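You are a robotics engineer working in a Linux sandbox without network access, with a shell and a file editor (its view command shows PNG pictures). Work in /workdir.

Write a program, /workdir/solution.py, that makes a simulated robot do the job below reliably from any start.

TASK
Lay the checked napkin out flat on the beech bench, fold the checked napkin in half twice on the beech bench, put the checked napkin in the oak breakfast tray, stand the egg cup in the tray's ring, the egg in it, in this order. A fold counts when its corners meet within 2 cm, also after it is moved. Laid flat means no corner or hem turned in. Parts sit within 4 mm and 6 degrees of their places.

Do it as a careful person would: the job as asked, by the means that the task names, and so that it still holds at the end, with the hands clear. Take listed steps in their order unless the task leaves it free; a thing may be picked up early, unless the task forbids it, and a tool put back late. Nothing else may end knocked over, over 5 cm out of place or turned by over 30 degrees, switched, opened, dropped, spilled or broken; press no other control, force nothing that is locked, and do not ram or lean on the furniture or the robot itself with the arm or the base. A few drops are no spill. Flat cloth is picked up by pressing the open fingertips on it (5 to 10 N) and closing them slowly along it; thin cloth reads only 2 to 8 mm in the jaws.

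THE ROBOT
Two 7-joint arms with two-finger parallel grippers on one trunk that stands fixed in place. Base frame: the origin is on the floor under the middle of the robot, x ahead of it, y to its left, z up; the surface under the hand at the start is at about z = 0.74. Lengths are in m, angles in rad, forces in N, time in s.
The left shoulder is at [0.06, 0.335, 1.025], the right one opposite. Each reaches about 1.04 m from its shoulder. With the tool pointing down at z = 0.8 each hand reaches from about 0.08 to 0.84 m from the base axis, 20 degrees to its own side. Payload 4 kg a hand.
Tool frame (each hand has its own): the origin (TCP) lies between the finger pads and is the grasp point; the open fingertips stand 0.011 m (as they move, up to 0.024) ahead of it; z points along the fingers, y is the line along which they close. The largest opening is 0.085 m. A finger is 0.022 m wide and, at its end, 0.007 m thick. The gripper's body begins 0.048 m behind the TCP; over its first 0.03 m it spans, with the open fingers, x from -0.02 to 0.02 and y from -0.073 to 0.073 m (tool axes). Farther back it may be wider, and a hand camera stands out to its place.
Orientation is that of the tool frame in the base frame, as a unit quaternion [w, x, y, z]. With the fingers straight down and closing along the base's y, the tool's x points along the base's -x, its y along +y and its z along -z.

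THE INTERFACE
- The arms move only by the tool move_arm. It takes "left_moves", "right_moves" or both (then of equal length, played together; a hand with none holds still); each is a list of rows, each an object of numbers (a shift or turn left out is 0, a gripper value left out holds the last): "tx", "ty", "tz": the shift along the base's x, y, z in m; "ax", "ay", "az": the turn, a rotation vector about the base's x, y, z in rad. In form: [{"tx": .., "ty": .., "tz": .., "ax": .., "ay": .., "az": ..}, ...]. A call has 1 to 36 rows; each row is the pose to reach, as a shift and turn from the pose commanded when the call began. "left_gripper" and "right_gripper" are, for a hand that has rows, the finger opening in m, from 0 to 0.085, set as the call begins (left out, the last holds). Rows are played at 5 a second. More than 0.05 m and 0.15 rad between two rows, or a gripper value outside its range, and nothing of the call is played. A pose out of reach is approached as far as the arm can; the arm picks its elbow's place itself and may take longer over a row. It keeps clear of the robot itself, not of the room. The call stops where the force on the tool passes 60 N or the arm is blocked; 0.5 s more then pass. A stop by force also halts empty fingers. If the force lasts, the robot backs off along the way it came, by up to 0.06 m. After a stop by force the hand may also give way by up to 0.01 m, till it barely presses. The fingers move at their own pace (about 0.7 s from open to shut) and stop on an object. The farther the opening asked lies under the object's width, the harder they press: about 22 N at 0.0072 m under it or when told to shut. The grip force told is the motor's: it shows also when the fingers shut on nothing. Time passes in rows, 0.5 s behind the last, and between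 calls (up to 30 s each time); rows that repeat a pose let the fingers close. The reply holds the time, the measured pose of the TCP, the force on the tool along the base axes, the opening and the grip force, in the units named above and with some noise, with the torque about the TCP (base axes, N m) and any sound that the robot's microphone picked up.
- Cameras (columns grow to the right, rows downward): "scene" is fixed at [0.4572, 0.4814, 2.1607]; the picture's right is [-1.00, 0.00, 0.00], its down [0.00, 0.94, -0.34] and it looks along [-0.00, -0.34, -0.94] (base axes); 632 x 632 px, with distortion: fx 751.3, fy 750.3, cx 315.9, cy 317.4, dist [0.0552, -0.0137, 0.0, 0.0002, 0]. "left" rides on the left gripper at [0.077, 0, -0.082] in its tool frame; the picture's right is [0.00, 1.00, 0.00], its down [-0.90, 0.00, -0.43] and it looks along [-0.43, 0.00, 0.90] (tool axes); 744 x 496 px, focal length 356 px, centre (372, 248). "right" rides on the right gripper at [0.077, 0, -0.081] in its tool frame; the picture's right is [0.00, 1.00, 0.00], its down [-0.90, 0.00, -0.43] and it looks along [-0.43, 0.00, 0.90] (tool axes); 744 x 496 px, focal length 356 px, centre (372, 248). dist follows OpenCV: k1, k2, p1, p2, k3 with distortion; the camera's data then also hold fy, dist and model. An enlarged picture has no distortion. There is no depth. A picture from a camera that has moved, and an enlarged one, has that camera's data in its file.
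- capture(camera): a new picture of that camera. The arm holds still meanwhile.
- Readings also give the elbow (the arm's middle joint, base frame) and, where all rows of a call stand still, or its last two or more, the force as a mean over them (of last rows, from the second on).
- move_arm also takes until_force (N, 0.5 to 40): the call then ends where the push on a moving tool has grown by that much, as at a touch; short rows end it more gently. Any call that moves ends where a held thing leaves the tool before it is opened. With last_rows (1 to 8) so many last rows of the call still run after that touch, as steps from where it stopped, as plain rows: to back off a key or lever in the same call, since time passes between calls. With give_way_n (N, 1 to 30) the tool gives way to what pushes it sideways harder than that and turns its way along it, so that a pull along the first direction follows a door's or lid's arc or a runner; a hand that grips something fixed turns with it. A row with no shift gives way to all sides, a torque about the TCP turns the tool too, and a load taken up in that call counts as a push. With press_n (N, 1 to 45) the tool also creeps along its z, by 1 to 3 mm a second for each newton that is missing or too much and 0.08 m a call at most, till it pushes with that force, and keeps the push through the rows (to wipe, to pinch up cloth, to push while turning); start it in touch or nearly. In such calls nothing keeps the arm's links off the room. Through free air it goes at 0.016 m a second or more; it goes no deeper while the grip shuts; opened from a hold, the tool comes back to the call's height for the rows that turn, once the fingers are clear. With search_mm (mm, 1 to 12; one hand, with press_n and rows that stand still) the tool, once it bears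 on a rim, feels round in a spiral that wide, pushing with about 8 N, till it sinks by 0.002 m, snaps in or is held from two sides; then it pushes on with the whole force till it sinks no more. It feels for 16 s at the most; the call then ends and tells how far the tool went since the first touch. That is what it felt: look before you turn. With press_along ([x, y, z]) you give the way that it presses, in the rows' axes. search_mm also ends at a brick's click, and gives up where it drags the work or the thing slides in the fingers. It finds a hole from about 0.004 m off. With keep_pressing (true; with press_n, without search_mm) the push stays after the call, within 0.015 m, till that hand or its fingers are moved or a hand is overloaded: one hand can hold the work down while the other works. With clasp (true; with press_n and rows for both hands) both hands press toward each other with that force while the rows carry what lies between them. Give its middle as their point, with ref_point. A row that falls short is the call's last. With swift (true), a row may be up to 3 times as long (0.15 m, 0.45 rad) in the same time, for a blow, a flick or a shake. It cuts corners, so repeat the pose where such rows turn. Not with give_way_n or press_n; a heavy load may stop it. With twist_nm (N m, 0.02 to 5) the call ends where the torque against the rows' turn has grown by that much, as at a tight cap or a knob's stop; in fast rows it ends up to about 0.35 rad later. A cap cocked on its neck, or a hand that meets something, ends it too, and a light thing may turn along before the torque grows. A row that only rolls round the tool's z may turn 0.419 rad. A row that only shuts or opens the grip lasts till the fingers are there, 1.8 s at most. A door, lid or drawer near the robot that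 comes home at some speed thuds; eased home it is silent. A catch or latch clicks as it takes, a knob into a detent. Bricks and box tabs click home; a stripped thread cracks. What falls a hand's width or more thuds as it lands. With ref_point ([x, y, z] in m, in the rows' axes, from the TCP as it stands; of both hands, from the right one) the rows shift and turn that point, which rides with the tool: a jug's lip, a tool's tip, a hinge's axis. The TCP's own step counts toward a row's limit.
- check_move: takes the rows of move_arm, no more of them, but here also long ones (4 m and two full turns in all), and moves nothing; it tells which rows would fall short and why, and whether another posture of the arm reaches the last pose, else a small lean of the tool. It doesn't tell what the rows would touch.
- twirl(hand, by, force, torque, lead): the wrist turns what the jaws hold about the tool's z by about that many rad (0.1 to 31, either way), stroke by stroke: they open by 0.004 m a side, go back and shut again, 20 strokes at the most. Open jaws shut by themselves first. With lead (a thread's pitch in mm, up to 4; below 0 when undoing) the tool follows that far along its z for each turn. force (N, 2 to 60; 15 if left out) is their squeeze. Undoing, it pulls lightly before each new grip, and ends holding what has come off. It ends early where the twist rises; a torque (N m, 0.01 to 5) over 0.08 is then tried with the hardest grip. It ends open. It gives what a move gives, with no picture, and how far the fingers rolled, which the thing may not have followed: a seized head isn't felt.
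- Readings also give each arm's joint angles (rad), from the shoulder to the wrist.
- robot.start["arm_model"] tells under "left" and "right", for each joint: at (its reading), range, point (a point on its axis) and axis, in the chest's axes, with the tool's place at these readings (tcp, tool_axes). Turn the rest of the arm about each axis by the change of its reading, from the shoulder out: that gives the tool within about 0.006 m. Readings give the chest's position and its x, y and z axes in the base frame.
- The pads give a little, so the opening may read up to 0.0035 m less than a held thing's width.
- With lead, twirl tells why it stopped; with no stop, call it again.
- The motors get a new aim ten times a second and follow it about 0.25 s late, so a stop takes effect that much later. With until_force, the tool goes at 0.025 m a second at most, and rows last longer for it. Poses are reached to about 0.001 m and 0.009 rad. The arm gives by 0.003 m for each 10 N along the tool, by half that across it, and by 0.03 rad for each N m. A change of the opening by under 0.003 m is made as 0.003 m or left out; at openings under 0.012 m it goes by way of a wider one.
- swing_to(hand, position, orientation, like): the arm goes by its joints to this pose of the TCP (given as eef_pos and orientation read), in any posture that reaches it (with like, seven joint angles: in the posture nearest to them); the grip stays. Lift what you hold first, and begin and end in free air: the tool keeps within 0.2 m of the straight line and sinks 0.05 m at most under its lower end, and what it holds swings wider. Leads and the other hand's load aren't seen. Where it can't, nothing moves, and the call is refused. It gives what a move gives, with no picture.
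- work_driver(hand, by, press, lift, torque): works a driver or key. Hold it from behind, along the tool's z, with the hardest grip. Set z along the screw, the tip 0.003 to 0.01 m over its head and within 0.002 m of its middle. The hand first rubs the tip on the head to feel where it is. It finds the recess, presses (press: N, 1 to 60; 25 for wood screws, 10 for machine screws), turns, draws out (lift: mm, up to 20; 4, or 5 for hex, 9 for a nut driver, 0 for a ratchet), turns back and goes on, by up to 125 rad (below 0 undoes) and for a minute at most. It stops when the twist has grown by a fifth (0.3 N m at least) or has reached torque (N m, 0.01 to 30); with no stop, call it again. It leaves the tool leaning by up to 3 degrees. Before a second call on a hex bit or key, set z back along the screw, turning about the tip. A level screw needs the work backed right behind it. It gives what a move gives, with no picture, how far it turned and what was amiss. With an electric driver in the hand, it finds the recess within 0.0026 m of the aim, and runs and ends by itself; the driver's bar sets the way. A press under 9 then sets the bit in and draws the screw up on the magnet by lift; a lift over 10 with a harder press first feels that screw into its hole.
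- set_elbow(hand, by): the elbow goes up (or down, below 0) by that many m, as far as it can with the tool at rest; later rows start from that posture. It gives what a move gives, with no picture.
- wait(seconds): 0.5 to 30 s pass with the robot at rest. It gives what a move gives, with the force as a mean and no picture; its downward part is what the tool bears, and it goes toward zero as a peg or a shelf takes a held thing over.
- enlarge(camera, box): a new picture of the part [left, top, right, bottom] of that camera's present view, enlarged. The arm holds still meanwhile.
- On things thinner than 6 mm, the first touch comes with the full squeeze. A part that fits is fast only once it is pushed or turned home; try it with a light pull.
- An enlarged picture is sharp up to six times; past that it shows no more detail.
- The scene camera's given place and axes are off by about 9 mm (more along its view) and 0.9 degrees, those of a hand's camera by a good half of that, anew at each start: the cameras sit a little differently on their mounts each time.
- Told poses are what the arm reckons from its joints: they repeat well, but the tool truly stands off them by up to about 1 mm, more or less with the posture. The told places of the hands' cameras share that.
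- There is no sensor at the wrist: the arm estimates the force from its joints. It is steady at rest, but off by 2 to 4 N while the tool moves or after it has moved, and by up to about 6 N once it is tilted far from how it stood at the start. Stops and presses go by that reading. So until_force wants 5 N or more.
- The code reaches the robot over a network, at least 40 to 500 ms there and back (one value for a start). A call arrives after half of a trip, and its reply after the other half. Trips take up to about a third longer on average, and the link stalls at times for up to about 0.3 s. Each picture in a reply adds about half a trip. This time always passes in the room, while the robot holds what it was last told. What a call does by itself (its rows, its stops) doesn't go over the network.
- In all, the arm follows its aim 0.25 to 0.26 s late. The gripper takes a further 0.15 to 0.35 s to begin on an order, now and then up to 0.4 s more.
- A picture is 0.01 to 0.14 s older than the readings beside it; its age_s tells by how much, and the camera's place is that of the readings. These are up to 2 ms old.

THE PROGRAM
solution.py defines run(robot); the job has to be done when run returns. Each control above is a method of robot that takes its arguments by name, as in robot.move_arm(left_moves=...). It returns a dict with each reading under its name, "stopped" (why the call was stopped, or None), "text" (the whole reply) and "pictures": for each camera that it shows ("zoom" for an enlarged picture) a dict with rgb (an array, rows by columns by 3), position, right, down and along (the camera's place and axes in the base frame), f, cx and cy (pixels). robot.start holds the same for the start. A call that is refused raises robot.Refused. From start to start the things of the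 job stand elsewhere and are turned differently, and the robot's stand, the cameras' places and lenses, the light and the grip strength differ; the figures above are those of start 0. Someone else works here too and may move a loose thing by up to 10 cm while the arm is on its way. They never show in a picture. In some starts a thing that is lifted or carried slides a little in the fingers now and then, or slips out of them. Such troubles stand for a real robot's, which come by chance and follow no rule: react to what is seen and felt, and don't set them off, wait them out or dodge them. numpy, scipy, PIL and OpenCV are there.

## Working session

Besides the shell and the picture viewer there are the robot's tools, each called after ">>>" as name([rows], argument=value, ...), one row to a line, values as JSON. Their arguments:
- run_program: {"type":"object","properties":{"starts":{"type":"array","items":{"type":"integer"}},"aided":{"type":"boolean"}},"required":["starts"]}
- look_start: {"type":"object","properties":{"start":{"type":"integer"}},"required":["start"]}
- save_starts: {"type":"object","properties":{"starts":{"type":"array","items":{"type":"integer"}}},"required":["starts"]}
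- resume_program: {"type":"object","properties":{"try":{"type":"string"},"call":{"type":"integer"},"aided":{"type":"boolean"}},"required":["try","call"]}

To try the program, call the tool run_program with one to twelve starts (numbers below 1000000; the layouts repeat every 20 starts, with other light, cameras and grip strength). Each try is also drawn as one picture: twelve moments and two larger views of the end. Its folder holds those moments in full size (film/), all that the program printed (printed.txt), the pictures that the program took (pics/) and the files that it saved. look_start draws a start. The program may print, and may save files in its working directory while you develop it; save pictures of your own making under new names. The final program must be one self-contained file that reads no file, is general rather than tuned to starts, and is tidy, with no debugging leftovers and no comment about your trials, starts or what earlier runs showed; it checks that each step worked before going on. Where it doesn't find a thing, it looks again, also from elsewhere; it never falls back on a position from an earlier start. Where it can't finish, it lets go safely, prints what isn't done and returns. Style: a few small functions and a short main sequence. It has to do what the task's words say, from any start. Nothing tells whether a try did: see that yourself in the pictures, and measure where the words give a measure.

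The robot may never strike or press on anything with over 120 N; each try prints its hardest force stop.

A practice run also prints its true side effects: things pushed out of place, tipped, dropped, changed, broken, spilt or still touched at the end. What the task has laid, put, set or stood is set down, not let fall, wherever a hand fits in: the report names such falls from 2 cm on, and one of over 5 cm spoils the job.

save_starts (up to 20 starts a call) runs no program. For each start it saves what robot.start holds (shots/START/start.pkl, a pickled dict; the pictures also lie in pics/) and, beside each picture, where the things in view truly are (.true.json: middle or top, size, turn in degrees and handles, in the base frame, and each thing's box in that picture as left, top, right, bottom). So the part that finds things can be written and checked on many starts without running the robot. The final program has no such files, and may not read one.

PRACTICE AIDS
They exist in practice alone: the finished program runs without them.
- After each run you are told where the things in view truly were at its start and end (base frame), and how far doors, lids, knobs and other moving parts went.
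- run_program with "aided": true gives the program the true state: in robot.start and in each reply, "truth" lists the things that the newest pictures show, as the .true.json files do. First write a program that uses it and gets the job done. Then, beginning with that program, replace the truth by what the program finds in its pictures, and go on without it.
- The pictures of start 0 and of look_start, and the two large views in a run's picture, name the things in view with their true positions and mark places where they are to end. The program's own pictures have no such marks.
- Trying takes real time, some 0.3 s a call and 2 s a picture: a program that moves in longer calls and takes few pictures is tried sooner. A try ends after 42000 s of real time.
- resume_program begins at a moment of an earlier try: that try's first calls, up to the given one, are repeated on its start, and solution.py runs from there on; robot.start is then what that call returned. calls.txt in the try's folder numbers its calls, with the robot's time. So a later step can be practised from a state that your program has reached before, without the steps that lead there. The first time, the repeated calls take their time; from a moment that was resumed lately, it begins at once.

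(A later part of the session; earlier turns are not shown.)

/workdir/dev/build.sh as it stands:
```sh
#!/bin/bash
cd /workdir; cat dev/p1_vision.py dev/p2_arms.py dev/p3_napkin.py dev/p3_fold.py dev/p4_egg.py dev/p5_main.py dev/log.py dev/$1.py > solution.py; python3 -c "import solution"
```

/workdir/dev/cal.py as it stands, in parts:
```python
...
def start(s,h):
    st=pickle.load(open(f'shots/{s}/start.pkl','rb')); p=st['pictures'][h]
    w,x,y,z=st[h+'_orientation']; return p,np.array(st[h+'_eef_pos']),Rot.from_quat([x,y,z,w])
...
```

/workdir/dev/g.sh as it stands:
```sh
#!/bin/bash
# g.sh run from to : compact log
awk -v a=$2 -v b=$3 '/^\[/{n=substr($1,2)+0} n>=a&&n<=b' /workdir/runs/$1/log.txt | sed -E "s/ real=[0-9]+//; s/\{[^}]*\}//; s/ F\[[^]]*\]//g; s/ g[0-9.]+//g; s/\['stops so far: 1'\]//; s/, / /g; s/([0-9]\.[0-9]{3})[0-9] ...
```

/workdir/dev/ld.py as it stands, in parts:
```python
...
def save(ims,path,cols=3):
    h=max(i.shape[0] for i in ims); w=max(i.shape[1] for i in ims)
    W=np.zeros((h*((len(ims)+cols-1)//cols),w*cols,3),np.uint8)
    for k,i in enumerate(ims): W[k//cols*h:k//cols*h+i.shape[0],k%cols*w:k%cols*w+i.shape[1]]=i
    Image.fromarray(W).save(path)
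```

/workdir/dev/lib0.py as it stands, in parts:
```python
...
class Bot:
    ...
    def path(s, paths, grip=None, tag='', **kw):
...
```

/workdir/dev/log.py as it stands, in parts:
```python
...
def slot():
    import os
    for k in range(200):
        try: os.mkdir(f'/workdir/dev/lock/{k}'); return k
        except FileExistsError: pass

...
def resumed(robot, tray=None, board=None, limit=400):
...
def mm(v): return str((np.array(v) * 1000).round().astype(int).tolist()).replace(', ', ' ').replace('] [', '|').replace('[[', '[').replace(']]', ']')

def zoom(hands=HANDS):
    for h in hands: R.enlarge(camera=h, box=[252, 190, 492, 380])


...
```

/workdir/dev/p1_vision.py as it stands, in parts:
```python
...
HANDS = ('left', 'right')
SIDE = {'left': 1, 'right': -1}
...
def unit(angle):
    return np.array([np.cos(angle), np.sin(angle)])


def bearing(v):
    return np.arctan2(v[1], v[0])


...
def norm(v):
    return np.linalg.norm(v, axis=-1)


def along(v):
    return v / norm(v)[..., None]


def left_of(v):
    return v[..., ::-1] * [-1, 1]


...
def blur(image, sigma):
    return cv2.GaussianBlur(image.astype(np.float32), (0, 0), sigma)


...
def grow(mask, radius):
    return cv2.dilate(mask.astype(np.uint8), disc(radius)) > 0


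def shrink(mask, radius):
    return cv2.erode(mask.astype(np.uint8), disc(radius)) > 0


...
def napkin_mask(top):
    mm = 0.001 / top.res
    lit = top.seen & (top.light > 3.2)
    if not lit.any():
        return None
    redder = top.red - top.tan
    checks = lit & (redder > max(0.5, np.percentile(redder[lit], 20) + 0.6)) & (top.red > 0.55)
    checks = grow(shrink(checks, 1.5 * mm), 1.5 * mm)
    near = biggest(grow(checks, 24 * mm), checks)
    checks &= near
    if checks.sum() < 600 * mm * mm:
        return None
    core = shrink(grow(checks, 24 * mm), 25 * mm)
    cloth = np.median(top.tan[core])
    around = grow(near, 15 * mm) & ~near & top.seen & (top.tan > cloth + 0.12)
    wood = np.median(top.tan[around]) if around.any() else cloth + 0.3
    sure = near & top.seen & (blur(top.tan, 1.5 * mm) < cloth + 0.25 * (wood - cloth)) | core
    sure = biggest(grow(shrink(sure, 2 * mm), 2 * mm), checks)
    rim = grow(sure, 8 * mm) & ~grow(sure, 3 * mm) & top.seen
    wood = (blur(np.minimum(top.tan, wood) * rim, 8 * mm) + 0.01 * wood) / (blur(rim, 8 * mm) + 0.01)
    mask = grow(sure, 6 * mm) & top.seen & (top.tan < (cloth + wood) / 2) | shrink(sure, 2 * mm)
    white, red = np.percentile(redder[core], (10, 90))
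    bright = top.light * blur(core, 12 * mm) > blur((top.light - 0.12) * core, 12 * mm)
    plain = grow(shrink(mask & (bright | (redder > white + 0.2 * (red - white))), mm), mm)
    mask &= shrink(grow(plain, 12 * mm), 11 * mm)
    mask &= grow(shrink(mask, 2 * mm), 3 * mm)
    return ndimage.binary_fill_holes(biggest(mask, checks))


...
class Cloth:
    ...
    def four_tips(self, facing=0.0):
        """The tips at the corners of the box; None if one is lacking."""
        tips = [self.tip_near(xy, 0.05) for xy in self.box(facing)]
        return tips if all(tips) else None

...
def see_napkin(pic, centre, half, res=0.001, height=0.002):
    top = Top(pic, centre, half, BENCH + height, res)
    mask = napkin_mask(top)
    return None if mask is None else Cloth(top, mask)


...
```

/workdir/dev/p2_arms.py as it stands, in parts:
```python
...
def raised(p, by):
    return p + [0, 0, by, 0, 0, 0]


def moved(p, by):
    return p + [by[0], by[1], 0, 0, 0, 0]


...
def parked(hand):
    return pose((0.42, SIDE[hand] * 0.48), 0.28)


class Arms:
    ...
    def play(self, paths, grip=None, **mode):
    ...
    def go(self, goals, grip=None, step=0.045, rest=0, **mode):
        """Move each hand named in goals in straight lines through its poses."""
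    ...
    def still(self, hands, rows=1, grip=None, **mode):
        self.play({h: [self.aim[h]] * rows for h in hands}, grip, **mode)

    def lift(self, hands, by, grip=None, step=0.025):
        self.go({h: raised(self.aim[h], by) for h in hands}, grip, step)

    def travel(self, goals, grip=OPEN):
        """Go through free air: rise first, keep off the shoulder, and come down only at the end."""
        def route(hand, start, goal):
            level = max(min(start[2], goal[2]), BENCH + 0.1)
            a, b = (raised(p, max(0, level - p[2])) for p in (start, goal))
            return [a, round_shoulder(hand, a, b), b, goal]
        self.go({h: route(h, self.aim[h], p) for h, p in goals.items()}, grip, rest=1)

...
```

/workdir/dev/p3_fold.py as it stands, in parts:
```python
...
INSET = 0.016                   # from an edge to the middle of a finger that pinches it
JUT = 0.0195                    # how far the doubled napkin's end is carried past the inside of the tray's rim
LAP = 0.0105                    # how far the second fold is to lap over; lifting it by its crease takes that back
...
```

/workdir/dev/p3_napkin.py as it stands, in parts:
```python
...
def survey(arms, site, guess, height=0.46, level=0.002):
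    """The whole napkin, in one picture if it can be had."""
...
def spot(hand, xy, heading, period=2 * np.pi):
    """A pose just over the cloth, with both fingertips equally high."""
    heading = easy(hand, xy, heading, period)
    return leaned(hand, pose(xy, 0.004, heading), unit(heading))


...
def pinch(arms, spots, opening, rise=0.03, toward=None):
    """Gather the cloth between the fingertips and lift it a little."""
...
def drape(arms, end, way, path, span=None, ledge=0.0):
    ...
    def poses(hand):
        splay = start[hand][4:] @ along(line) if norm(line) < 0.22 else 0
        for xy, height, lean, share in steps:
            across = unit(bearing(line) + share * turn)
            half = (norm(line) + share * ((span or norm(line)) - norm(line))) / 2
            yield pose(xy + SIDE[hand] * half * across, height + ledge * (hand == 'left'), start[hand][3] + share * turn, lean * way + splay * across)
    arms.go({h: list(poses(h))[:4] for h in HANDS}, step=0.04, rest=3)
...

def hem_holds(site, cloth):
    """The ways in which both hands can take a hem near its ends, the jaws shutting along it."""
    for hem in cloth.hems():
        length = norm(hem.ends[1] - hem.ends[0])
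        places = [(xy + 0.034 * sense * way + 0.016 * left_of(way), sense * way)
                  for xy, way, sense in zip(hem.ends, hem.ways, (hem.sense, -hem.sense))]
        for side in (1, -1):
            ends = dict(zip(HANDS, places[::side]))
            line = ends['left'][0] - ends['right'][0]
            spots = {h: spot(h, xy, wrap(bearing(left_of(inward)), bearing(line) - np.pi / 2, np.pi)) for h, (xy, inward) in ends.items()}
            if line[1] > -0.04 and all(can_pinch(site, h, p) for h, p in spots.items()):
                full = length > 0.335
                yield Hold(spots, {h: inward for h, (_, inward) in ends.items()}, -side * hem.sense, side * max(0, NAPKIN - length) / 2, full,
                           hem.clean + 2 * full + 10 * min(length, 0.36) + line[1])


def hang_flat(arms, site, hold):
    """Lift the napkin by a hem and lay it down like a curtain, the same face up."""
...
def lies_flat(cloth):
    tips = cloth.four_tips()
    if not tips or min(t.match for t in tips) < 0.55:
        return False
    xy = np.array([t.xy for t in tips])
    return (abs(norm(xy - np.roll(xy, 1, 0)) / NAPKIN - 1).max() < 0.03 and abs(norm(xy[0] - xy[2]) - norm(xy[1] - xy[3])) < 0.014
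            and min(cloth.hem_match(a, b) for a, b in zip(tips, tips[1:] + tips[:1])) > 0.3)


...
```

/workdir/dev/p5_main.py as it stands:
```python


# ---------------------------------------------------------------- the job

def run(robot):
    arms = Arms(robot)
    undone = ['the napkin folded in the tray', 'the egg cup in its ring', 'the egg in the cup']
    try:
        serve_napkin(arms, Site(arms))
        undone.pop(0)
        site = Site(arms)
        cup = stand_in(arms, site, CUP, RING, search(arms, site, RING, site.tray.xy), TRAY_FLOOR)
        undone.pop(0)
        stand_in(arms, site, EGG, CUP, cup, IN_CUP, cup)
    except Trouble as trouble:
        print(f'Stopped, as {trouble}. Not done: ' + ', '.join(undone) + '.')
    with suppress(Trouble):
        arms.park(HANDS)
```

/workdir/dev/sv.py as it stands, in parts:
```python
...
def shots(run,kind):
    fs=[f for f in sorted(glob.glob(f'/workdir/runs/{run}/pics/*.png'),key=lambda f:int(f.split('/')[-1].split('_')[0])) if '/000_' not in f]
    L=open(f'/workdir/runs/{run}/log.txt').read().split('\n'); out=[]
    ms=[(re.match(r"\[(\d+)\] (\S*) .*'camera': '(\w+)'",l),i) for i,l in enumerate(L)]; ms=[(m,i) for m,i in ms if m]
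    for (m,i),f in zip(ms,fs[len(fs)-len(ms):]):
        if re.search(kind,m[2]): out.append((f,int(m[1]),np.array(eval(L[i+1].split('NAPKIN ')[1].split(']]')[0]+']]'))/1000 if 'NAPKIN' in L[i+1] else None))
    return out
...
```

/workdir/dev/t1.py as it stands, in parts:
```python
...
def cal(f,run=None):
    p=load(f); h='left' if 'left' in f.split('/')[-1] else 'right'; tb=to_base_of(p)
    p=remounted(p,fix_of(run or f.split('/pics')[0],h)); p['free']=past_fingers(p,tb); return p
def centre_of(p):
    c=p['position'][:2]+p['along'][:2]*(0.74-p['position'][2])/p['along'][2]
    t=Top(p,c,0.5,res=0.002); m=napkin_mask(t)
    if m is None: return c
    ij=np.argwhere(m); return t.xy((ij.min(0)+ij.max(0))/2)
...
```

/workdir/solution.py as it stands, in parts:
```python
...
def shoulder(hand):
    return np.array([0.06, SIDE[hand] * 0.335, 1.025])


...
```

View /tmp/a.png

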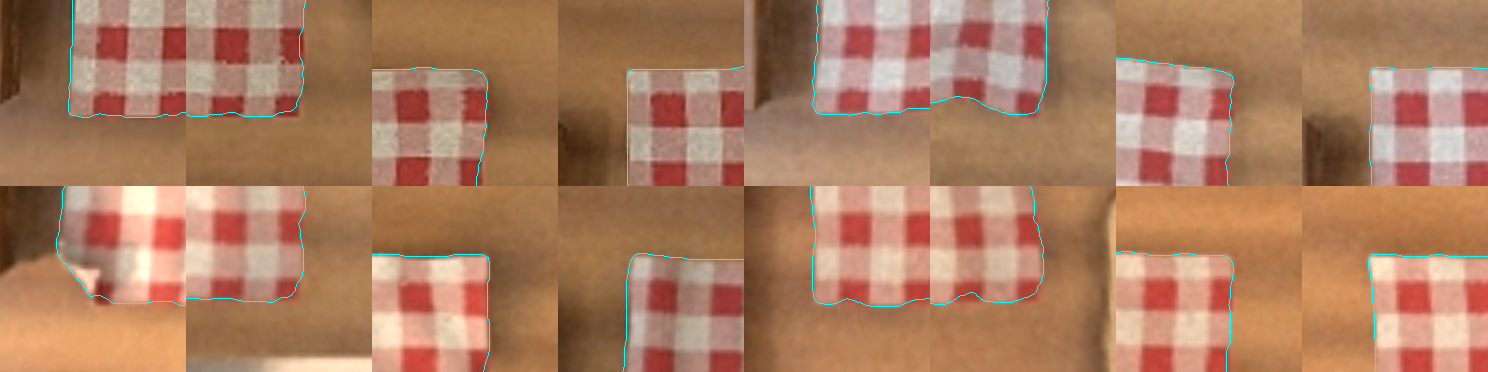

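```bash
cd /workdir; python3 - <<'E'
s=open('dev/p1_vision.py').read()
s=s.replace('''    mask &= shrink(grow(plain, 12 * mm), 11 * mm)
''','''    mask = mask & shrink(grow(plain, 12 * mm), 11 * mm) | checks
''')
open('dev/p1_vision.py','w').write(s)
s=open('dev/p3_napkin.py').read()
s=s.replace('''def hem_holds(site, cloth):''','''def elbow_room(spots):
    """The least distance, seen from above, by which one arm passes the other hand."""
    arms = {h: p[:2] - shoulder(h)[:2] for h, p in spots.items()}
    return min(-SIDE[h] * (spots[other][:2] - spots[h][:2]) @ left_of(along(arms[h])) for h, other in (HANDS, HANDS[::-1])
               if norm(arms[h]) >= norm(arms[other]))


def hem_holds(site, cloth):''')
s=s.replace("if line[1] > -0.04 and all(","if elbow_room(spots) > 0.13 and all(").replace("10 * min(length, 0.36) + line[1])","10 * min(length, 0.36) + 2 * elbow_room(spots))")
s=s.replace("across = unit(bearing(line) + share * turn)","turned = min(1, 0.15 + 1.6 * share) * turn\n            across = unit(bearing(line) + turned)").replace("start[hand][3] + share * turn, lean * way + splay * across)","start[hand][3] + turned, lean * way)")
s=s.replace("        splay = start[hand][4:] @ along(line) if norm(line) < 0.22 else 0\n","")
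s=s.replace('''    if not tips or min(t.match for t in tips) < 0.55:
        return False
''','''    if not tips or any(t.match < 0.55 or abs(t.back @ t.ahead) > 0.19 or norm(cloth.edge - t.xy).min() > 0.005 for t in tips):
        return False
''')
open('dev/p3_napkin.py','w').write(s)
s=open('dev/p3_fold.py').read()
s=s.replace("JUT = 0.0195 ","JUT = 0.0215 ")
open('dev/p3_fold.py','w').write(s)
E
python3 dev/t12.py 195_start12{0,1,2,3,4,5,6,7} 192_start89 184_start80 | cut -d' ' -f1,3,4,6- | paste - - ; dev/build.sh x42; python3 - <<'E'
import sys; sys.path.insert(0,'/workdir')
import solution as S, numpy as np
P=lambda *a: np.array(a)
for l,r in (((.636,.241),(.38,.249)),((.38,.249),(.636,.241)),((.424,-.145),(.661,-.138)),((.661,-.138),(.424,-.145)),((.33,.15),(.33,-.15)),((.67,.15),(.67,-.15)),((.35,0),(.65,0)),((.4,.2),(.65,0)),((.65,.2),(.4,0)),((.33,-.15),(.33,.15))):
    print(l,r,round(S.elbow_room({'left':P(*l),'right':P(*r)}),3))
E
```

```text
120/66 349 z2 347 m0.65 c0.11 h0.85 gap4/4	120/73 372 z2 370 m0.77 c0.09 h0.89 gap5/5
121/47 365 z2 366 m0.35 c0.14 h-0.75 gap4/4	121/54 372 z2 373 m0.84 c0.09 h0.79 gap4/4
122/47 361 z3 360 m0.68 c0.14 h0.70 gap5/5	122/54 370 z2 369 m0.75 c0.10 h0.79 gap6/6
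123/64 360 z12 363 m0.74 c0.24 h0.71 gap6/6	125/221 350 z20 356 m0.11 c0.58 h0.64 gap6/6
125/228 354 z19 365 m0.58 c0.33 h0.65 gap5/5	125/235 354 z18 365 m0.70 c0.22 h0.64 gap7/7
125/252 354 z18 364 m0.70 c0.16 h0.66 gap8/8	126/63 362 z8 364 m0.82 c0.16 h0.81 gap7/7
126/70 364 z8 372 m0.82 c0.18 h0.74 gap7/7	127/48 363 z3 360 m0.45 c0.15 h0.42 gap4/5
127/55 370 z3 369 m0.62 c0.04 h0.75 gap5/5	t89/5 372 z3 370 m0.78 c0.03 h0.80 gap5/6
t89/21 370 z3 371 m0.78 c0.07 h0.81 gap4/5	t89/37 365 z3 366 m0.80 c0.11 h0.84 gap5/6
t89/53 356 z3 356 m0.76 c0.12 h0.31 gap4/5	t89/69 367 z3 367 m0.26 c0.23 h0.41 gap4/4
t80/5 364 z3 365 m0.62 c0.18 h0.77 gap6/6	
(0.636, 0.241) (0.38, 0.249) -0.228
(0.38, 0.249) (0.636, 0.241) 0.187
(0.424, -0.145) (0.661, -0.138) 0.067
(0.661, -0.138) (0.424, -0.145) 0.152
(0.33, 0.15) (0.33, -0.15) 0.247
(0.67, 0.15) (0.67, -0.15) 0.287
(0.35, 0) (0.65, 0) 0.148
(0.4, 0.2) (0.65, 0) 0.297
(0.65, 0.2) (0.4, 0) 0.251
(0.33, -0.15) (0.33, 0.15) -0.146
```

```bash
cd /workdir; python3 - <<'E'
import sys; sys.path.insert(0,'/workdir/dev')
from sv import *
ims=[]
for run,m in (('195_start122',54),('195_start120',73)):
  for f,n,K in shots(run,'survey'):
    if n!=m: continue
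    p=cal(f); c=see_napkin(p,centre_of(p),0.3); t=max(c.four_tips(),key=lambda t:norm(c.edge-t.xy).min())
    i,j=((t.xy+0.012*(t.back+t.ahead)-c.top.origin)/0.001).astype(int); sl=np.s_[i-25:i+25,j-25:j+25]; T=c.top
    for im in (T.rgb[sl],(T.red-T.tan)[sl]*120+60,T.tan[sl]*300+60,T.light[sl]*100-350,c.mask[sl]*255):
        im=np.clip(im,0,255).astype(np.uint8); im=im if im.ndim==3 else np.dstack([im]*3)
        ims.append(cv2.resize(np.ascontiguousarray(im[::-1,::-1]),(200,200),interpolation=cv2.INTER_NEAREST))
save(ims,'/tmp/a.png',5)
E
```

```text
(no output)
```

View /tmp/a.png

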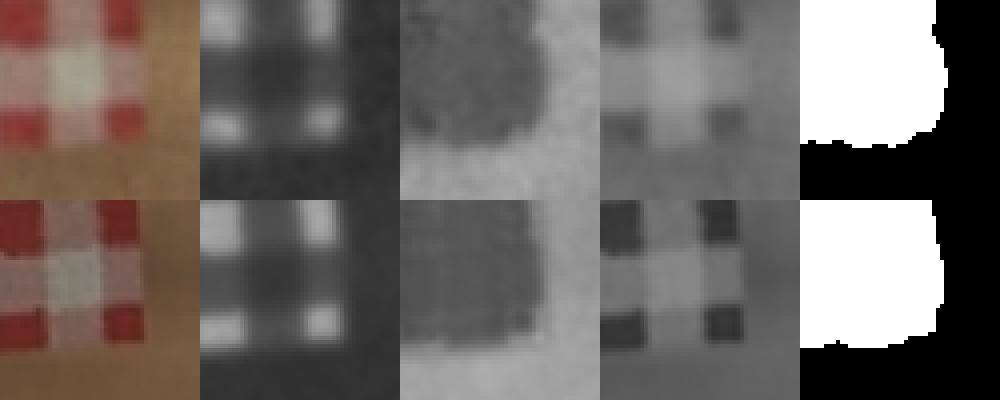

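```bash
cd /workdir; python3 - <<'E'
s=open('dev/p1_vision.py').read()
s=s.replace('''    bright = top.light * blur(core, 12 * mm) > blur((top.light - 0.12) * core, 12 * mm)
    plain = grow(shrink(mask & (bright | (redder > white + 0.2 * (red - white))), mm), mm)
    mask = mask & shrink(grow(plain, 12 * mm), 11 * mm) | checks
''','''    dyed = redder > white + 0.2 * (red - white)
    bright = top.light * blur(core, 12 * mm) > blur((top.light - 0.12) * core, 12 * mm)
    plain = grow(shrink(mask & (bright | dyed), mm), mm)
    mask = mask & shrink(grow(plain, 12 * mm), 11 * mm) | grow(checks, 3 * mm) & dyed & top.seen
''')
open('dev/p1_vision.py','w').write(s)
E
python3 dev/t12.py 195_start12{0,1,2,3,4,5,6,7} 192_start89 184_start80 | cut -d' ' -f1,3,4,6- | paste - - 
```

```text
120/66 349 z2 349 m0.74 c0.14 h0.85 gap4/4	120/73 372 z2 372 m0.86 c0.12 h0.89 gap4/5
121/47 365 z2 366 m0.36 c0.16 h-0.75 gap5/5	121/54 372 z2 374 m0.86 c0.12 h0.91 gap5/5
122/47 361 z3 360 m0.67 c0.12 h0.70 gap2/5	122/54 370 z2 371 m0.76 c0.10 h0.89 gap3/5
123/64 360 z12 362 m0.78 c0.18 h0.85 gap3/5	125/221 350 z20 357 m0.09 c0.62 h0.68 gap3/6
125/228 354 z19 365 m0.59 c0.29 h0.81 gap4/5	125/235 354 z18 365 m0.74 c0.25 h0.82 gap7/7
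125/252 354 z18 362 m0.43 c0.34 h0.81 gap3/6	126/63 362 z8 364 m0.89 c0.08 h0.94 gap4/7
126/70 364 z8 372 m0.87 c0.11 h0.91 gap4/7	127/48 363 z3 362 m0.45 c0.13 h0.42 gap3/5
127/55 370 z3 370 m0.75 c0.08 h0.89 gap3/5	t89/5 372 z3 372 m0.87 c0.05 h0.93 gap2/6
t89/21 370 z3 371 m0.84 c0.11 h0.89 gap2/5	t89/37 365 z3 366 m0.88 c0.11 h0.94 gap3/5
t89/53 356 z3 356 m0.84 c0.11 h0.36 gap2/5	t89/69 367 z3 368 m0.40 c0.20 h0.55 gap3/4
t80/5 364 z3 366 m0.64 c0.13 h0.81 gap4/6	
```

```bash
cd /workdir; sed -i 's/t.match < 0.55 or abs(t.back @ t.ahead) > 0.19 or norm(cloth.edge - t.xy).min() > 0.005 for/t.match < 0.6 or abs(t.back @ t.ahead) > 0.2 or norm(cloth.edge - t.xy).min() > 0.0065 for/' dev/p3_napkin.py
cat > dev/x43.py <<'E'

def worst(cloth):
    box = cloth.box(); gaps = [norm(cloth.edge - xy).min() for xy in box]; i = int(np.argmax(gaps))
    return box[i], box[i - 2], gaps[i]

def plough(arms, site, cloth, path=(0.06, 0.0), force=4):
    corner, opposite, gap = worst(cloth); inward = along(opposite - corner)
    hand, other = HANDS if corner[1] > opposite[1] else HANDS[::-1]
    anchor = spot(other, corner + 0.38 * inward, bearing(inward), np.pi / 2)
    spots = [spot(hand, corner + d * inward, bearing(left_of(inward)), np.pi) for d in path]
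    arms.travel({hand: raised(spots[0], 0.03), other: raised(anchor, 0.03)}, 0.0)
    arms.go({hand: spots[0], other: anchor})
    arms.still([other], 4, press_n=14, keep_pressing=True)
    arms.still([hand], 3, press_n=force)
    arms.go({hand: [moved(arms.aim[hand], p - spots[0]) for p in spots[1:]]}, step=0.01, press_n=force)
    arms.lift(HANDS, 0.05)

def run(robot):
    arms, site = resumed(robot, limit=420); k = slot()
    def see():
        cloth = survey(arms, site, site.middle); print('FLAT' if lies_flat(cloth) else '', mm(worst(cloth)[2])); return cloth
    def hang(cloth, flip):
        hold = max(hem_holds(site, cloth), key=lambda h: h.merit); hang_flat(arms, site, hold._replace(way=hold.way * flip))
    cloth = see()
    if k == 0:
        plough(arms, site, cloth); cloth = see()
        if worst(cloth)[2] < 0.006: return
        hang(cloth, -1); cloth = see()
        plough(arms, site, cloth); cloth = see()
E
rm -rf dev/lock; mkdir dev/lock; dev/build.sh x43
```

```text
(no output)
```

>>> resume_program(try="195_start124", call=192, aided=true)

```text
start 124: the program ran to its end; ended at 587 s after 44 calls; force stops 0; side effects: none; picture: runs/196_start124/film.png
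truly, at the start (base frame, m): checked napkin middle [0.65, -0.148, 0.761], its own corners [[0.682, -0.119, 0.741], [0.749, -0.198, 0.747], [0.635, -0.221, 0.764], [0.526, -0.049, 0.743]], 21% lying open; beech bench top [0.685, 0.29, 0.74], turned -90.0 degrees; oak breakfast tray top [0.543, 0.47, 0.746], turned -90.0 degrees; egg cup middle [0.408, -0.234, 0.771], turned -5.0 degrees; boiled egg middle [0.366, -0.156, 0.777], turned -52.0 degrees; egg board middle [0.411, -0.189, 0.752], turned -5.0 degrees; oak breakfast tray middle [0.505, 0.47, 0.751], turned -90.0 degrees
truly, at the end (base frame, m): checked napkin middle [0.442, 0.117, 0.742], its own corners [[0.357, 0.279, 0.742], [0.605, 0.299, 0.758], [0.604, -0.058, 0.746], [0.327, -0.078, 0.741]], 78% lying open; beech bench top [0.685, 0.29, 0.74], turned -90.0 degrees; oak breakfast tray top [0.543, 0.47, 0.746], turned -90.0 degrees; egg cup middle [0.408, -0.234, 0.771], turned -5.0 degrees; boiled egg middle [0.366, -0.156, 0.777], turned -52.0 degrees; egg board middle [0.411, -0.189, 0.752], turned -5.0 degrees
site [(0.498, 0.471, 0.0), (0.413, -0.184, -0.077)]
[10] t=504 seen 0.99 | 0.99 [374 343 345 370] 0.749  28
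[20] t=525 seen 0.81  58
[36] t=566 seen 0.83  14
[44] t=586 seen 0.79  42
```

```bash
cd /workdir; N=0,9 SZ=370 python3 dev/sv.py 4 0.24 survey $(ls runs | tail -1)
```

```text
(no output)
```

View /tmp/a.png

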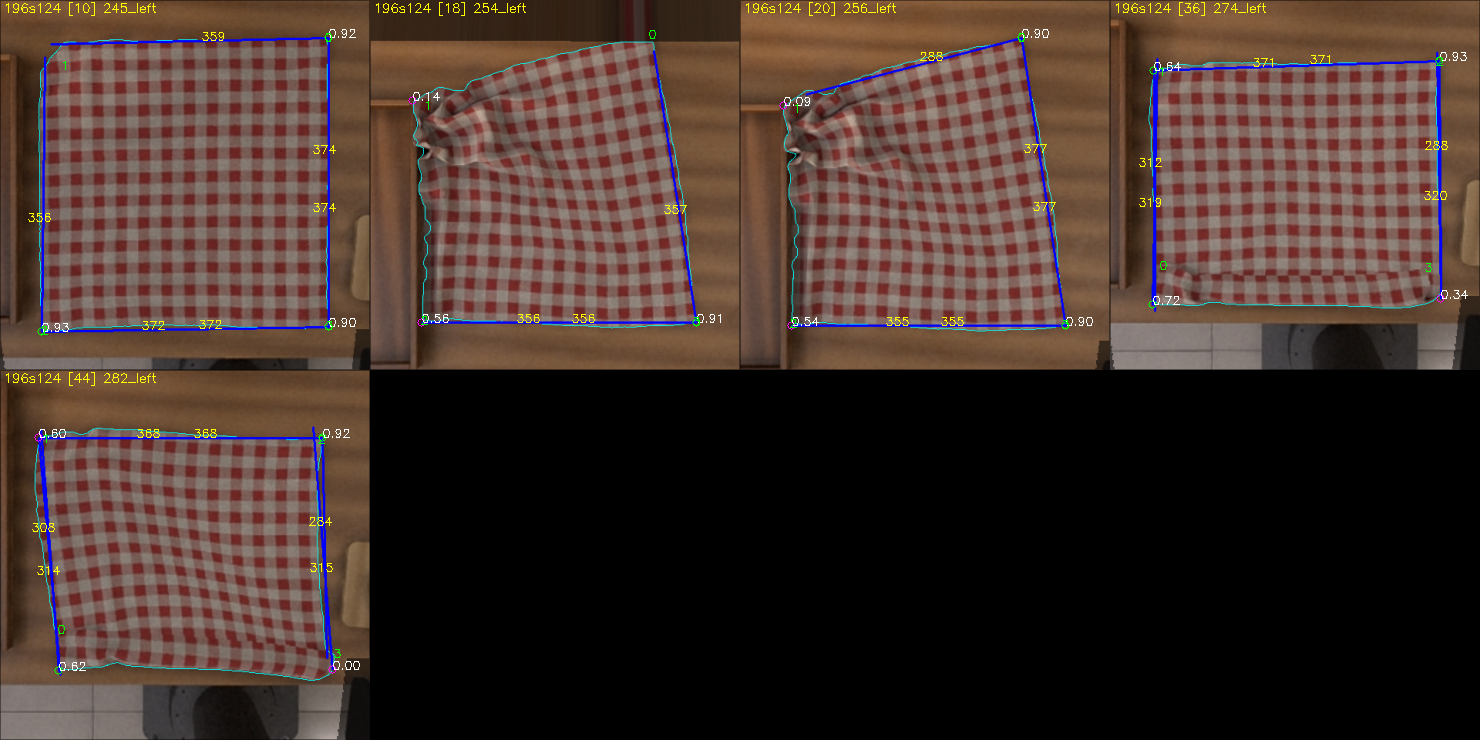

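```bash
cd /workdir; dev/g.sh 196_start124 10 17 190;  dev/g.sh 196_start124 28 36 190 | grep -A1 "drape\|look"
```

```text
[10] survey>look_at>look t=504.0   
      NAPKIN [[702 -54 743] [666 287 741] [322 314 741] [328 -56 743]] 0.99 0.749
[11] plough>travel>go t=510.2   l [0.655 0.278 0.797] o0.0 q7 0.309 | r [0.430 0.050 0.798] o0.0 q7 -0.426
      NAPKIN [[702 -54 743] [666 287 741] [322 314 741] [328 -56 743]] 0.99 0.749
[12] plough>go t=511.4   l [0.654 0.277 0.768] o0.0 q7 0.297 | r [0.430 0.049 0.768] o0.0 q7 -0.433
      NAPKIN [[702 -54 743] [666 288 741] [322 314 741] [328 -56 743]] 0.99 0.749
[13] plough>still t=513.0   l [0.654 0.277 0.768] o0.0 q7 0.297 | r [0.432 0.050 0.765] o0.0 q7 -0.435
      NAPKIN [[702 -54 743] [666 288 741] [322 314 741] [328 -56 743]] 0.99 0.749
[14] plough>still t=514.4   l [0.655 0.277 0.765] o0.0 q7 0.293 | r [0.432 0.050 0.765] o0.0 q7 -0.436
      NAPKIN [[702 -54 743] [667 288 740] [322 314 741] [328 -56 743]] 0.99 0.749
[15] plough>go t=516.7   l [0.695 0.316 0.765] o0.0 q7 0.435 | r [0.432 0.051 0.765] o0.0 q7 -0.436
      NAPKIN [[705 -16 744] [705 321 741] [361 317 741] [343 -43 744]] 0.89 0.757
[16] plough>lift>go t=518.1   l [0.696 0.321 0.811] o0.0 q7 0.456 | r [0.431 0.049 0.807] o0.0 q7 -0.401
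      NAPKIN [[708 -19 744] [708 317 770] [359 321 741] [350 -38 744]] 0.89 0.795
[17] look_at>travel>go t=522.5   l [0.438 0.129 1.223] o0.084 q7 -0.682 | r [0.419 -0.480 1.043] o0.084 q7 0.302
      NAPKIN [[765 45 744] [673 335 741] [394 340 741] [393 -13 744]] 0.8 0.777
[28] hang_flat>drape>go t=546.6   l [0.772 0.263 1.147] o0.002 q7 -0.473 | r [0.771 -0.002 1.147] o0.002 q7 -0.607
      NAPKIN [[809 278 1145] [822 291 806] [758 -33 790] [807 -10 1130]] 0.16 1.151
[29] hang_flat>drape>go t=551.8   l [0.377 0.263 0.784] o0.002 q7 -0.782 | r [0.377 -0.002 0.783] o0.002 q7 -0.777
      NAPKIN [[405 275 755] [659 311 758] [667 -52 745] [391 -8 744]] 0.8 0.774
--
[35] look_at>travel>go t=566.3   l [0.438 0.129 1.223] o0.085 q7 -0.731 | r [0.419 -0.480 1.043] o0.085 q7 0.492
      NAPKIN [[361 302 742] [613 303 758] [625 -56 745] [359 -42 744]] 0.83 0.758
[36] survey>look_at>look t=566.3   
      NAPKIN [[361 302 742] [613 303 758] [625 -56 745] [359 -42 744]] 0.83 0.758
```

```bash
cd /workdir; cat > dev/x43.py <<'E'

def worst(cloth):
    box = cloth.box(); gaps = [norm(cloth.edge - xy).min() for xy in box]; i = int(np.argmax(gaps))
    return box[i], box[i - 2], gaps[i]

def rub(arms, site, cloth, path, force):
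    corner, opposite, gap = worst(cloth); inward = along(opposite - corner)
    hand = 'left' if corner[1] > opposite[1] else 'right'
    spots = [spot(hand, corner + d * inward, bearing(left_of(inward)), np.pi) for d in path]
    arms.travel({h: raised(spots[0], 0.03) if h == hand else parked(h) for h in HANDS}, 0.0)
    arms.go({hand: spots[0]})
    arms.still([hand], 3, press_n=force); p0 = arms.aim[hand]
    for p in spots[1:]: arms.go({hand: np.r_[(p0 + p - spots[0])[:2], arms.aim[hand][2:]]}, step=0.01, press_n=force); print('  ', mm(K()[1]), mm(arms.aim[hand][:2]))
    arms.lift([hand], 0.05, 0.02)

def flick(arms, site, cloth, depth, up):
    corner, opposite, gap = worst(cloth); inward = along(opposite - corner)
    hand = 'left' if corner[1] > opposite[1] else 'right'
    p = spot(hand, corner + depth * inward, bearing(left_of(inward)), np.pi)
    arms.travel({h: raised(p, 0.1) if h == hand else parked(h) for h in HANDS})
    pinch(arms, {hand: p}, 0.045, rise=up); print('  up', mm(K()[1]), mm(arms.aim[hand][:3])); zoom([hand])
    arms.go({hand: [raised(p, 0.02), moved(raised(p, 0.004), 0.02 * inward), moved(p, 0.03 * inward)]}, step=0.015); print('  down', mm(K()[1]))
    arms.still([hand], 4, press_n=6)
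    for share in (1 / 2, 1):
        arms.play({hand: [moved(arms.aim[hand], -s * 0.04 * inward) for s in (0, 1 / 6, 1 / 3, 1 / 2)]}, share * 0.045, press_n=6)
    arms.lift([hand], 0.05)

def run(robot):
    arms, site = resumed(robot, (0.498, 0.471, 0.0), (0.413, -0.184, -0.077), limit=420); k = slot()
    def see():
        cloth = survey(arms, site, site.middle); print('FLAT' if lies_flat(cloth) else '', mm(worst(cloth)[2])); return cloth
    cloth = see()
    if k == 0:
        rub(arms, site, cloth, (0.033, 0.06, 0.09, 0.06, 0.03), 15); cloth = see()
    if k == 1:
        flick(arms, site, cloth, 0.055, 0.04); cloth = see()
    if k == 2:
        for i in range(2):
            corner = worst(cloth)[0]
            hold = max(hem_holds(site, cloth), key=lambda h: h.merit - 30 * min(norm(p[:2] - corner) for p in h.spots.values())); hang_flat(arms, site, hold); cloth = see()
            if worst(cloth)[2] < 0.012: break
E
rm -rf dev/lock; mkdir dev/lock; dev/build.sh x43
```

```text
(no output)
```

>>> resume_program(try="195_start124", call=192, aided=true)

```text
start 124: the program ran to its end; ended at 516 s after 16 calls; force stops 0; side effects: none; picture: runs/197_start124/film.png
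truly, at the start (base frame, m): checked napkin middle [0.65, -0.148, 0.761], its own corners [[0.682, -0.119, 0.741], [0.749, -0.198, 0.747], [0.635, -0.221, 0.764], [0.526, -0.049, 0.743]], 21% lying open; beech bench top [0.685, 0.29, 0.74], turned -90.0 degrees; oak breakfast tray top [0.543, 0.47, 0.746], turned -90.0 degrees; egg cup middle [0.408, -0.234, 0.771], turned -5.0 degrees; boiled egg middle [0.366, -0.156, 0.777], turned -52.0 degrees; egg board middle [0.411, -0.189, 0.752], turned -5.0 degrees; oak breakfast tray middle [0.505, 0.47, 0.751], turned -90.0 degrees
truly, at the end (base frame, m): checked napkin middle [0.513, 0.131, 0.742], its own corners [[0.703, -0.053, 0.743], [0.665, 0.288, 0.741], [0.322, 0.314, 0.741], [0.328, -0.056, 0.743]], 99% lying open; beech bench top [0.685, 0.29, 0.74], turned -90.0 degrees; oak breakfast tray top [0.543, 0.47, 0.746], turned -90.0 degrees; egg cup middle [0.408, -0.234, 0.771], turned -5.0 degrees; boiled egg middle [0.366, -0.156, 0.777], turned -52.0 degrees; egg board middle [0.411, -0.189, 0.752], turned -5.0 degrees
[6] t=495 seen 0.99 m0.16 [372 375 344 377] h0.08 | 0.99 [374 343 345 370] 0.749  28
   [652 272 740] [661 280]
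   [628 248 740] [638 257]
   [644 263 740] [653 271]
   [670 290 740] [679 299]
[16] t=515 seen 0.99 m0.18 [372 377 345 375] h0.15 | 0.99 [375 343 344 370] 0.75  29
```

>>> resume_program(try="195_start124", call=192, aided=true)

```text
start 124: the program ran to its end; ended at 526 s after 22 calls; force stops 0; side effects: none; picture: runs/198_start124/film.png
truly, at the start (base frame, m): checked napkin middle [0.65, -0.148, 0.761], its own corners [[0.682, -0.119, 0.741], [0.749, -0.198, 0.747], [0.635, -0.221, 0.764], [0.526, -0.049, 0.743]], 21% lying open; beech bench top [0.685, 0.29, 0.74], turned -90.0 degrees; oak breakfast tray top [0.543, 0.47, 0.746], turned -90.0 degrees; egg cup middle [0.408, -0.234, 0.771], turned -5.0 degrees; boiled egg middle [0.366, -0.156, 0.777], turned -52.0 degrees; egg board middle [0.411, -0.189, 0.752], turned -5.0 degrees; oak breakfast tray middle [0.505, 0.47, 0.751], turned -90.0 degrees
truly, at the end (base frame, m): checked napkin middle [0.546, 0.163, 0.743], its own corners [[0.737, -0.016, 0.744], [0.682, 0.307, 0.741], [0.355, 0.34, 0.741], [0.363, -0.023, 0.743]], 93% lying open; beech bench top [0.685, 0.29, 0.74], turned -90.0 degrees; oak breakfast tray top [0.543, 0.47, 0.746], turned -90.0 degrees; egg cup middle [0.408, -0.234, 0.771], turned -5.0 degrees; boiled egg middle [0.366, -0.156, 0.777], turned -52.0 degrees; egg board middle [0.411, -0.189, 0.752], turned -5.0 degrees
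[6] t=495 seen 0.99 m0.17 [372 375 344 377] h0.10 | 0.99 [374 343 345 370] 0.749  28
  up [656 279 758] [660 282 773]
  down [642 265 740]
[22] t=525 seen 0.93 | 0.93 [374 328 329 363] 0.762  53
```

>>> resume_program(try="195_start124", call=192, aided=true)

```text
start 124: the program ran to its end; ended at 577 s after 38 calls; force stops 0; side effects: none; picture: runs/199_start124/film.png
truly, at the start (base frame, m): checked napkin middle [0.65, -0.148, 0.761], its own corners [[0.682, -0.119, 0.741], [0.749, -0.198, 0.747], [0.635, -0.221, 0.764], [0.526, -0.049, 0.743]], 21% lying open; beech bench top [0.685, 0.29, 0.74], turned -90.0 degrees; oak breakfast tray top [0.543, 0.47, 0.746], turned -90.0 degrees; egg cup middle [0.408, -0.234, 0.771], turned -5.0 degrees; boiled egg middle [0.366, -0.156, 0.777], turned -52.0 degrees; egg board middle [0.411, -0.189, 0.752], turned -5.0 degrees; oak breakfast tray middle [0.505, 0.47, 0.751], turned -90.0 degrees
truly, at the end (base frame, m): checked napkin middle [0.516, 0.165, 0.742], its own corners [[0.701, -0.019, 0.741], [0.678, 0.313, 0.741], [0.334, 0.34, 0.741], [0.326, -0.016, 0.744]], 94% lying open; beech bench top [0.685, 0.29, 0.74], turned -90.0 degrees; oak breakfast tray top [0.543, 0.47, 0.746], turned -90.0 degrees; egg cup middle [0.408, -0.234, 0.771], turned -5.0 degrees; boiled egg middle [0.366, -0.156, 0.777], turned -52.0 degrees; egg board middle [0.411, -0.189, 0.752], turned -5.0 degrees
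[6] t=495 seen 0.99 m0.16 [372 375 344 377] h0.08 | 0.99 [374 343 345 370] 0.749  28
[22] t=536 seen 0.99 m0.05 [374 378 339 374] h-0.15 | 0.99 [375 335 345 371] 0.75  27
[38] t=576 seen 0.95 m0.02 [359 379 341 378] h-0.69 | 0.94 [375 333 345 356] 0.755  20
```

```bash
cd /workdir; N=1,9 SZ=370 python3 dev/sv.py 4 0.24 survey $(ls runs | tail -3)
```

```text
(no output)
```

View /tmp/a.png

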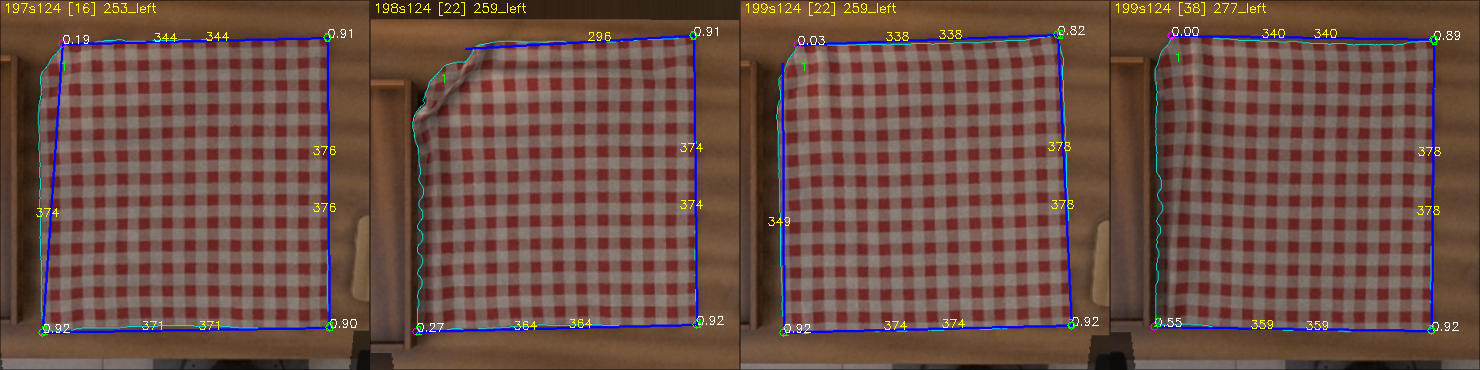

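```bash
cd /workdir; ls; ls dev; wc -l dev/p*.py; cat dev/build.sh; cat dev/x42.py
```

```text
__pycache__
dev
pics
runs
shots
solution.py
start0
act1.py
build.sh
cal.py
crop.py
e1.py
e10.py
e11.py
e2.py
e3.py
e4.py
e5.py
e6.py
e7.py
e8.py
e9.py
g.sh
ids.py
kin.py
last.sh
ld.py
lib0.py
lib1.py
lock
log.py
lp.py
m.py
mock.py
p1_v1.py
p1_vision.py
p2_arms.py
p3_fold.py
p3_fold_v1.py
p3_napkin.py
p3_old.py
p3_v2.py
p3_v3.py
p3_v4.py
p3_v5.py
p3_v6.py
p4_egg.py
p5_main.py
sv.py
t1.py
t10.py
t11.py
t12.py
t2.py
t3.py
t4.py
t5.py
t6.py
t7.py
t8.py
t9.py
tops.py
vis.py
x1.py
x10.py
x11.py
x12.py
x13.py
x14.py
x15.py
x16.py
x17.py
x18.py
x19.py
x2.py
x20.py
x21.py
x22.py
x23.py
x24.py
x25.py
x26.py
x27.py
x28.py
x29.py
x3.py
x30.py
x31.py
x32.py
x33.py
x34.py
x35.py
x36.py
x37.py
x38.py
x39.py
x4.py
x40.py
x41.py
x42.py
x43.py
x5.py
x6.py
x7.py
x8.py
x9.py
zm.py
zz.py
   387 dev/p1_v1.py
   392 dev/p1_vision.py
   174 dev/p2_arms.py
   163 dev/p3_fold.py
   127 dev/p3_fold_v1.py
   326 dev/p3_napkin.py
   325 dev/p3_old.py
   343 dev/p3_v2.py
   451 dev/p3_v3.py
   384 dev/p3_v4.py
   420 dev/p3_v5.py
   318 dev/p3_v6.py
   132 dev/p4_egg.py
    18 dev/p5_main.py
  3960 total
#!/bin/bash
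cd /workdir; cat dev/p1_vision.py dev/p2_arms.py dev/p3_napkin.py dev/p3_fold.py dev/p4_egg.py dev/p5_main.py dev/log.py dev/$1.py > solution.py; python3 -c "import solution"

def pairs(tag):
    k = K(); p = sorted(norm(k[:, None] - k)[np.triu_indices(4, 1)] * 1000)
    print(f'[{R.n}] t={R.t:.0f} {tag}', np.round(p[:2] if p[-1] > 200 else p[-1:]).astype(int).tolist())

def dev(robot, limit):
    begin(robot, limit); g = globals(); f = g['spread']
    def spread(arms, site, cloth, steps):
        try: f(arms, site, cloth, steps)
        finally: print('  ', steps[-1])
    g['spread'] = spread
    traced('see_strip', lambda c: pairs('FOLD1')); traced('put_in_tray', lambda c: pairs('TRAY'))
    traced('locate', lambda fr: R.t > 60 and fr.match < 0.75 and print('match', round(fr.match, 2)))

job = run
def run(robot):
    dev(robot, 620)
    try: job(R)
    except SystemError as e: print('END', e)
```

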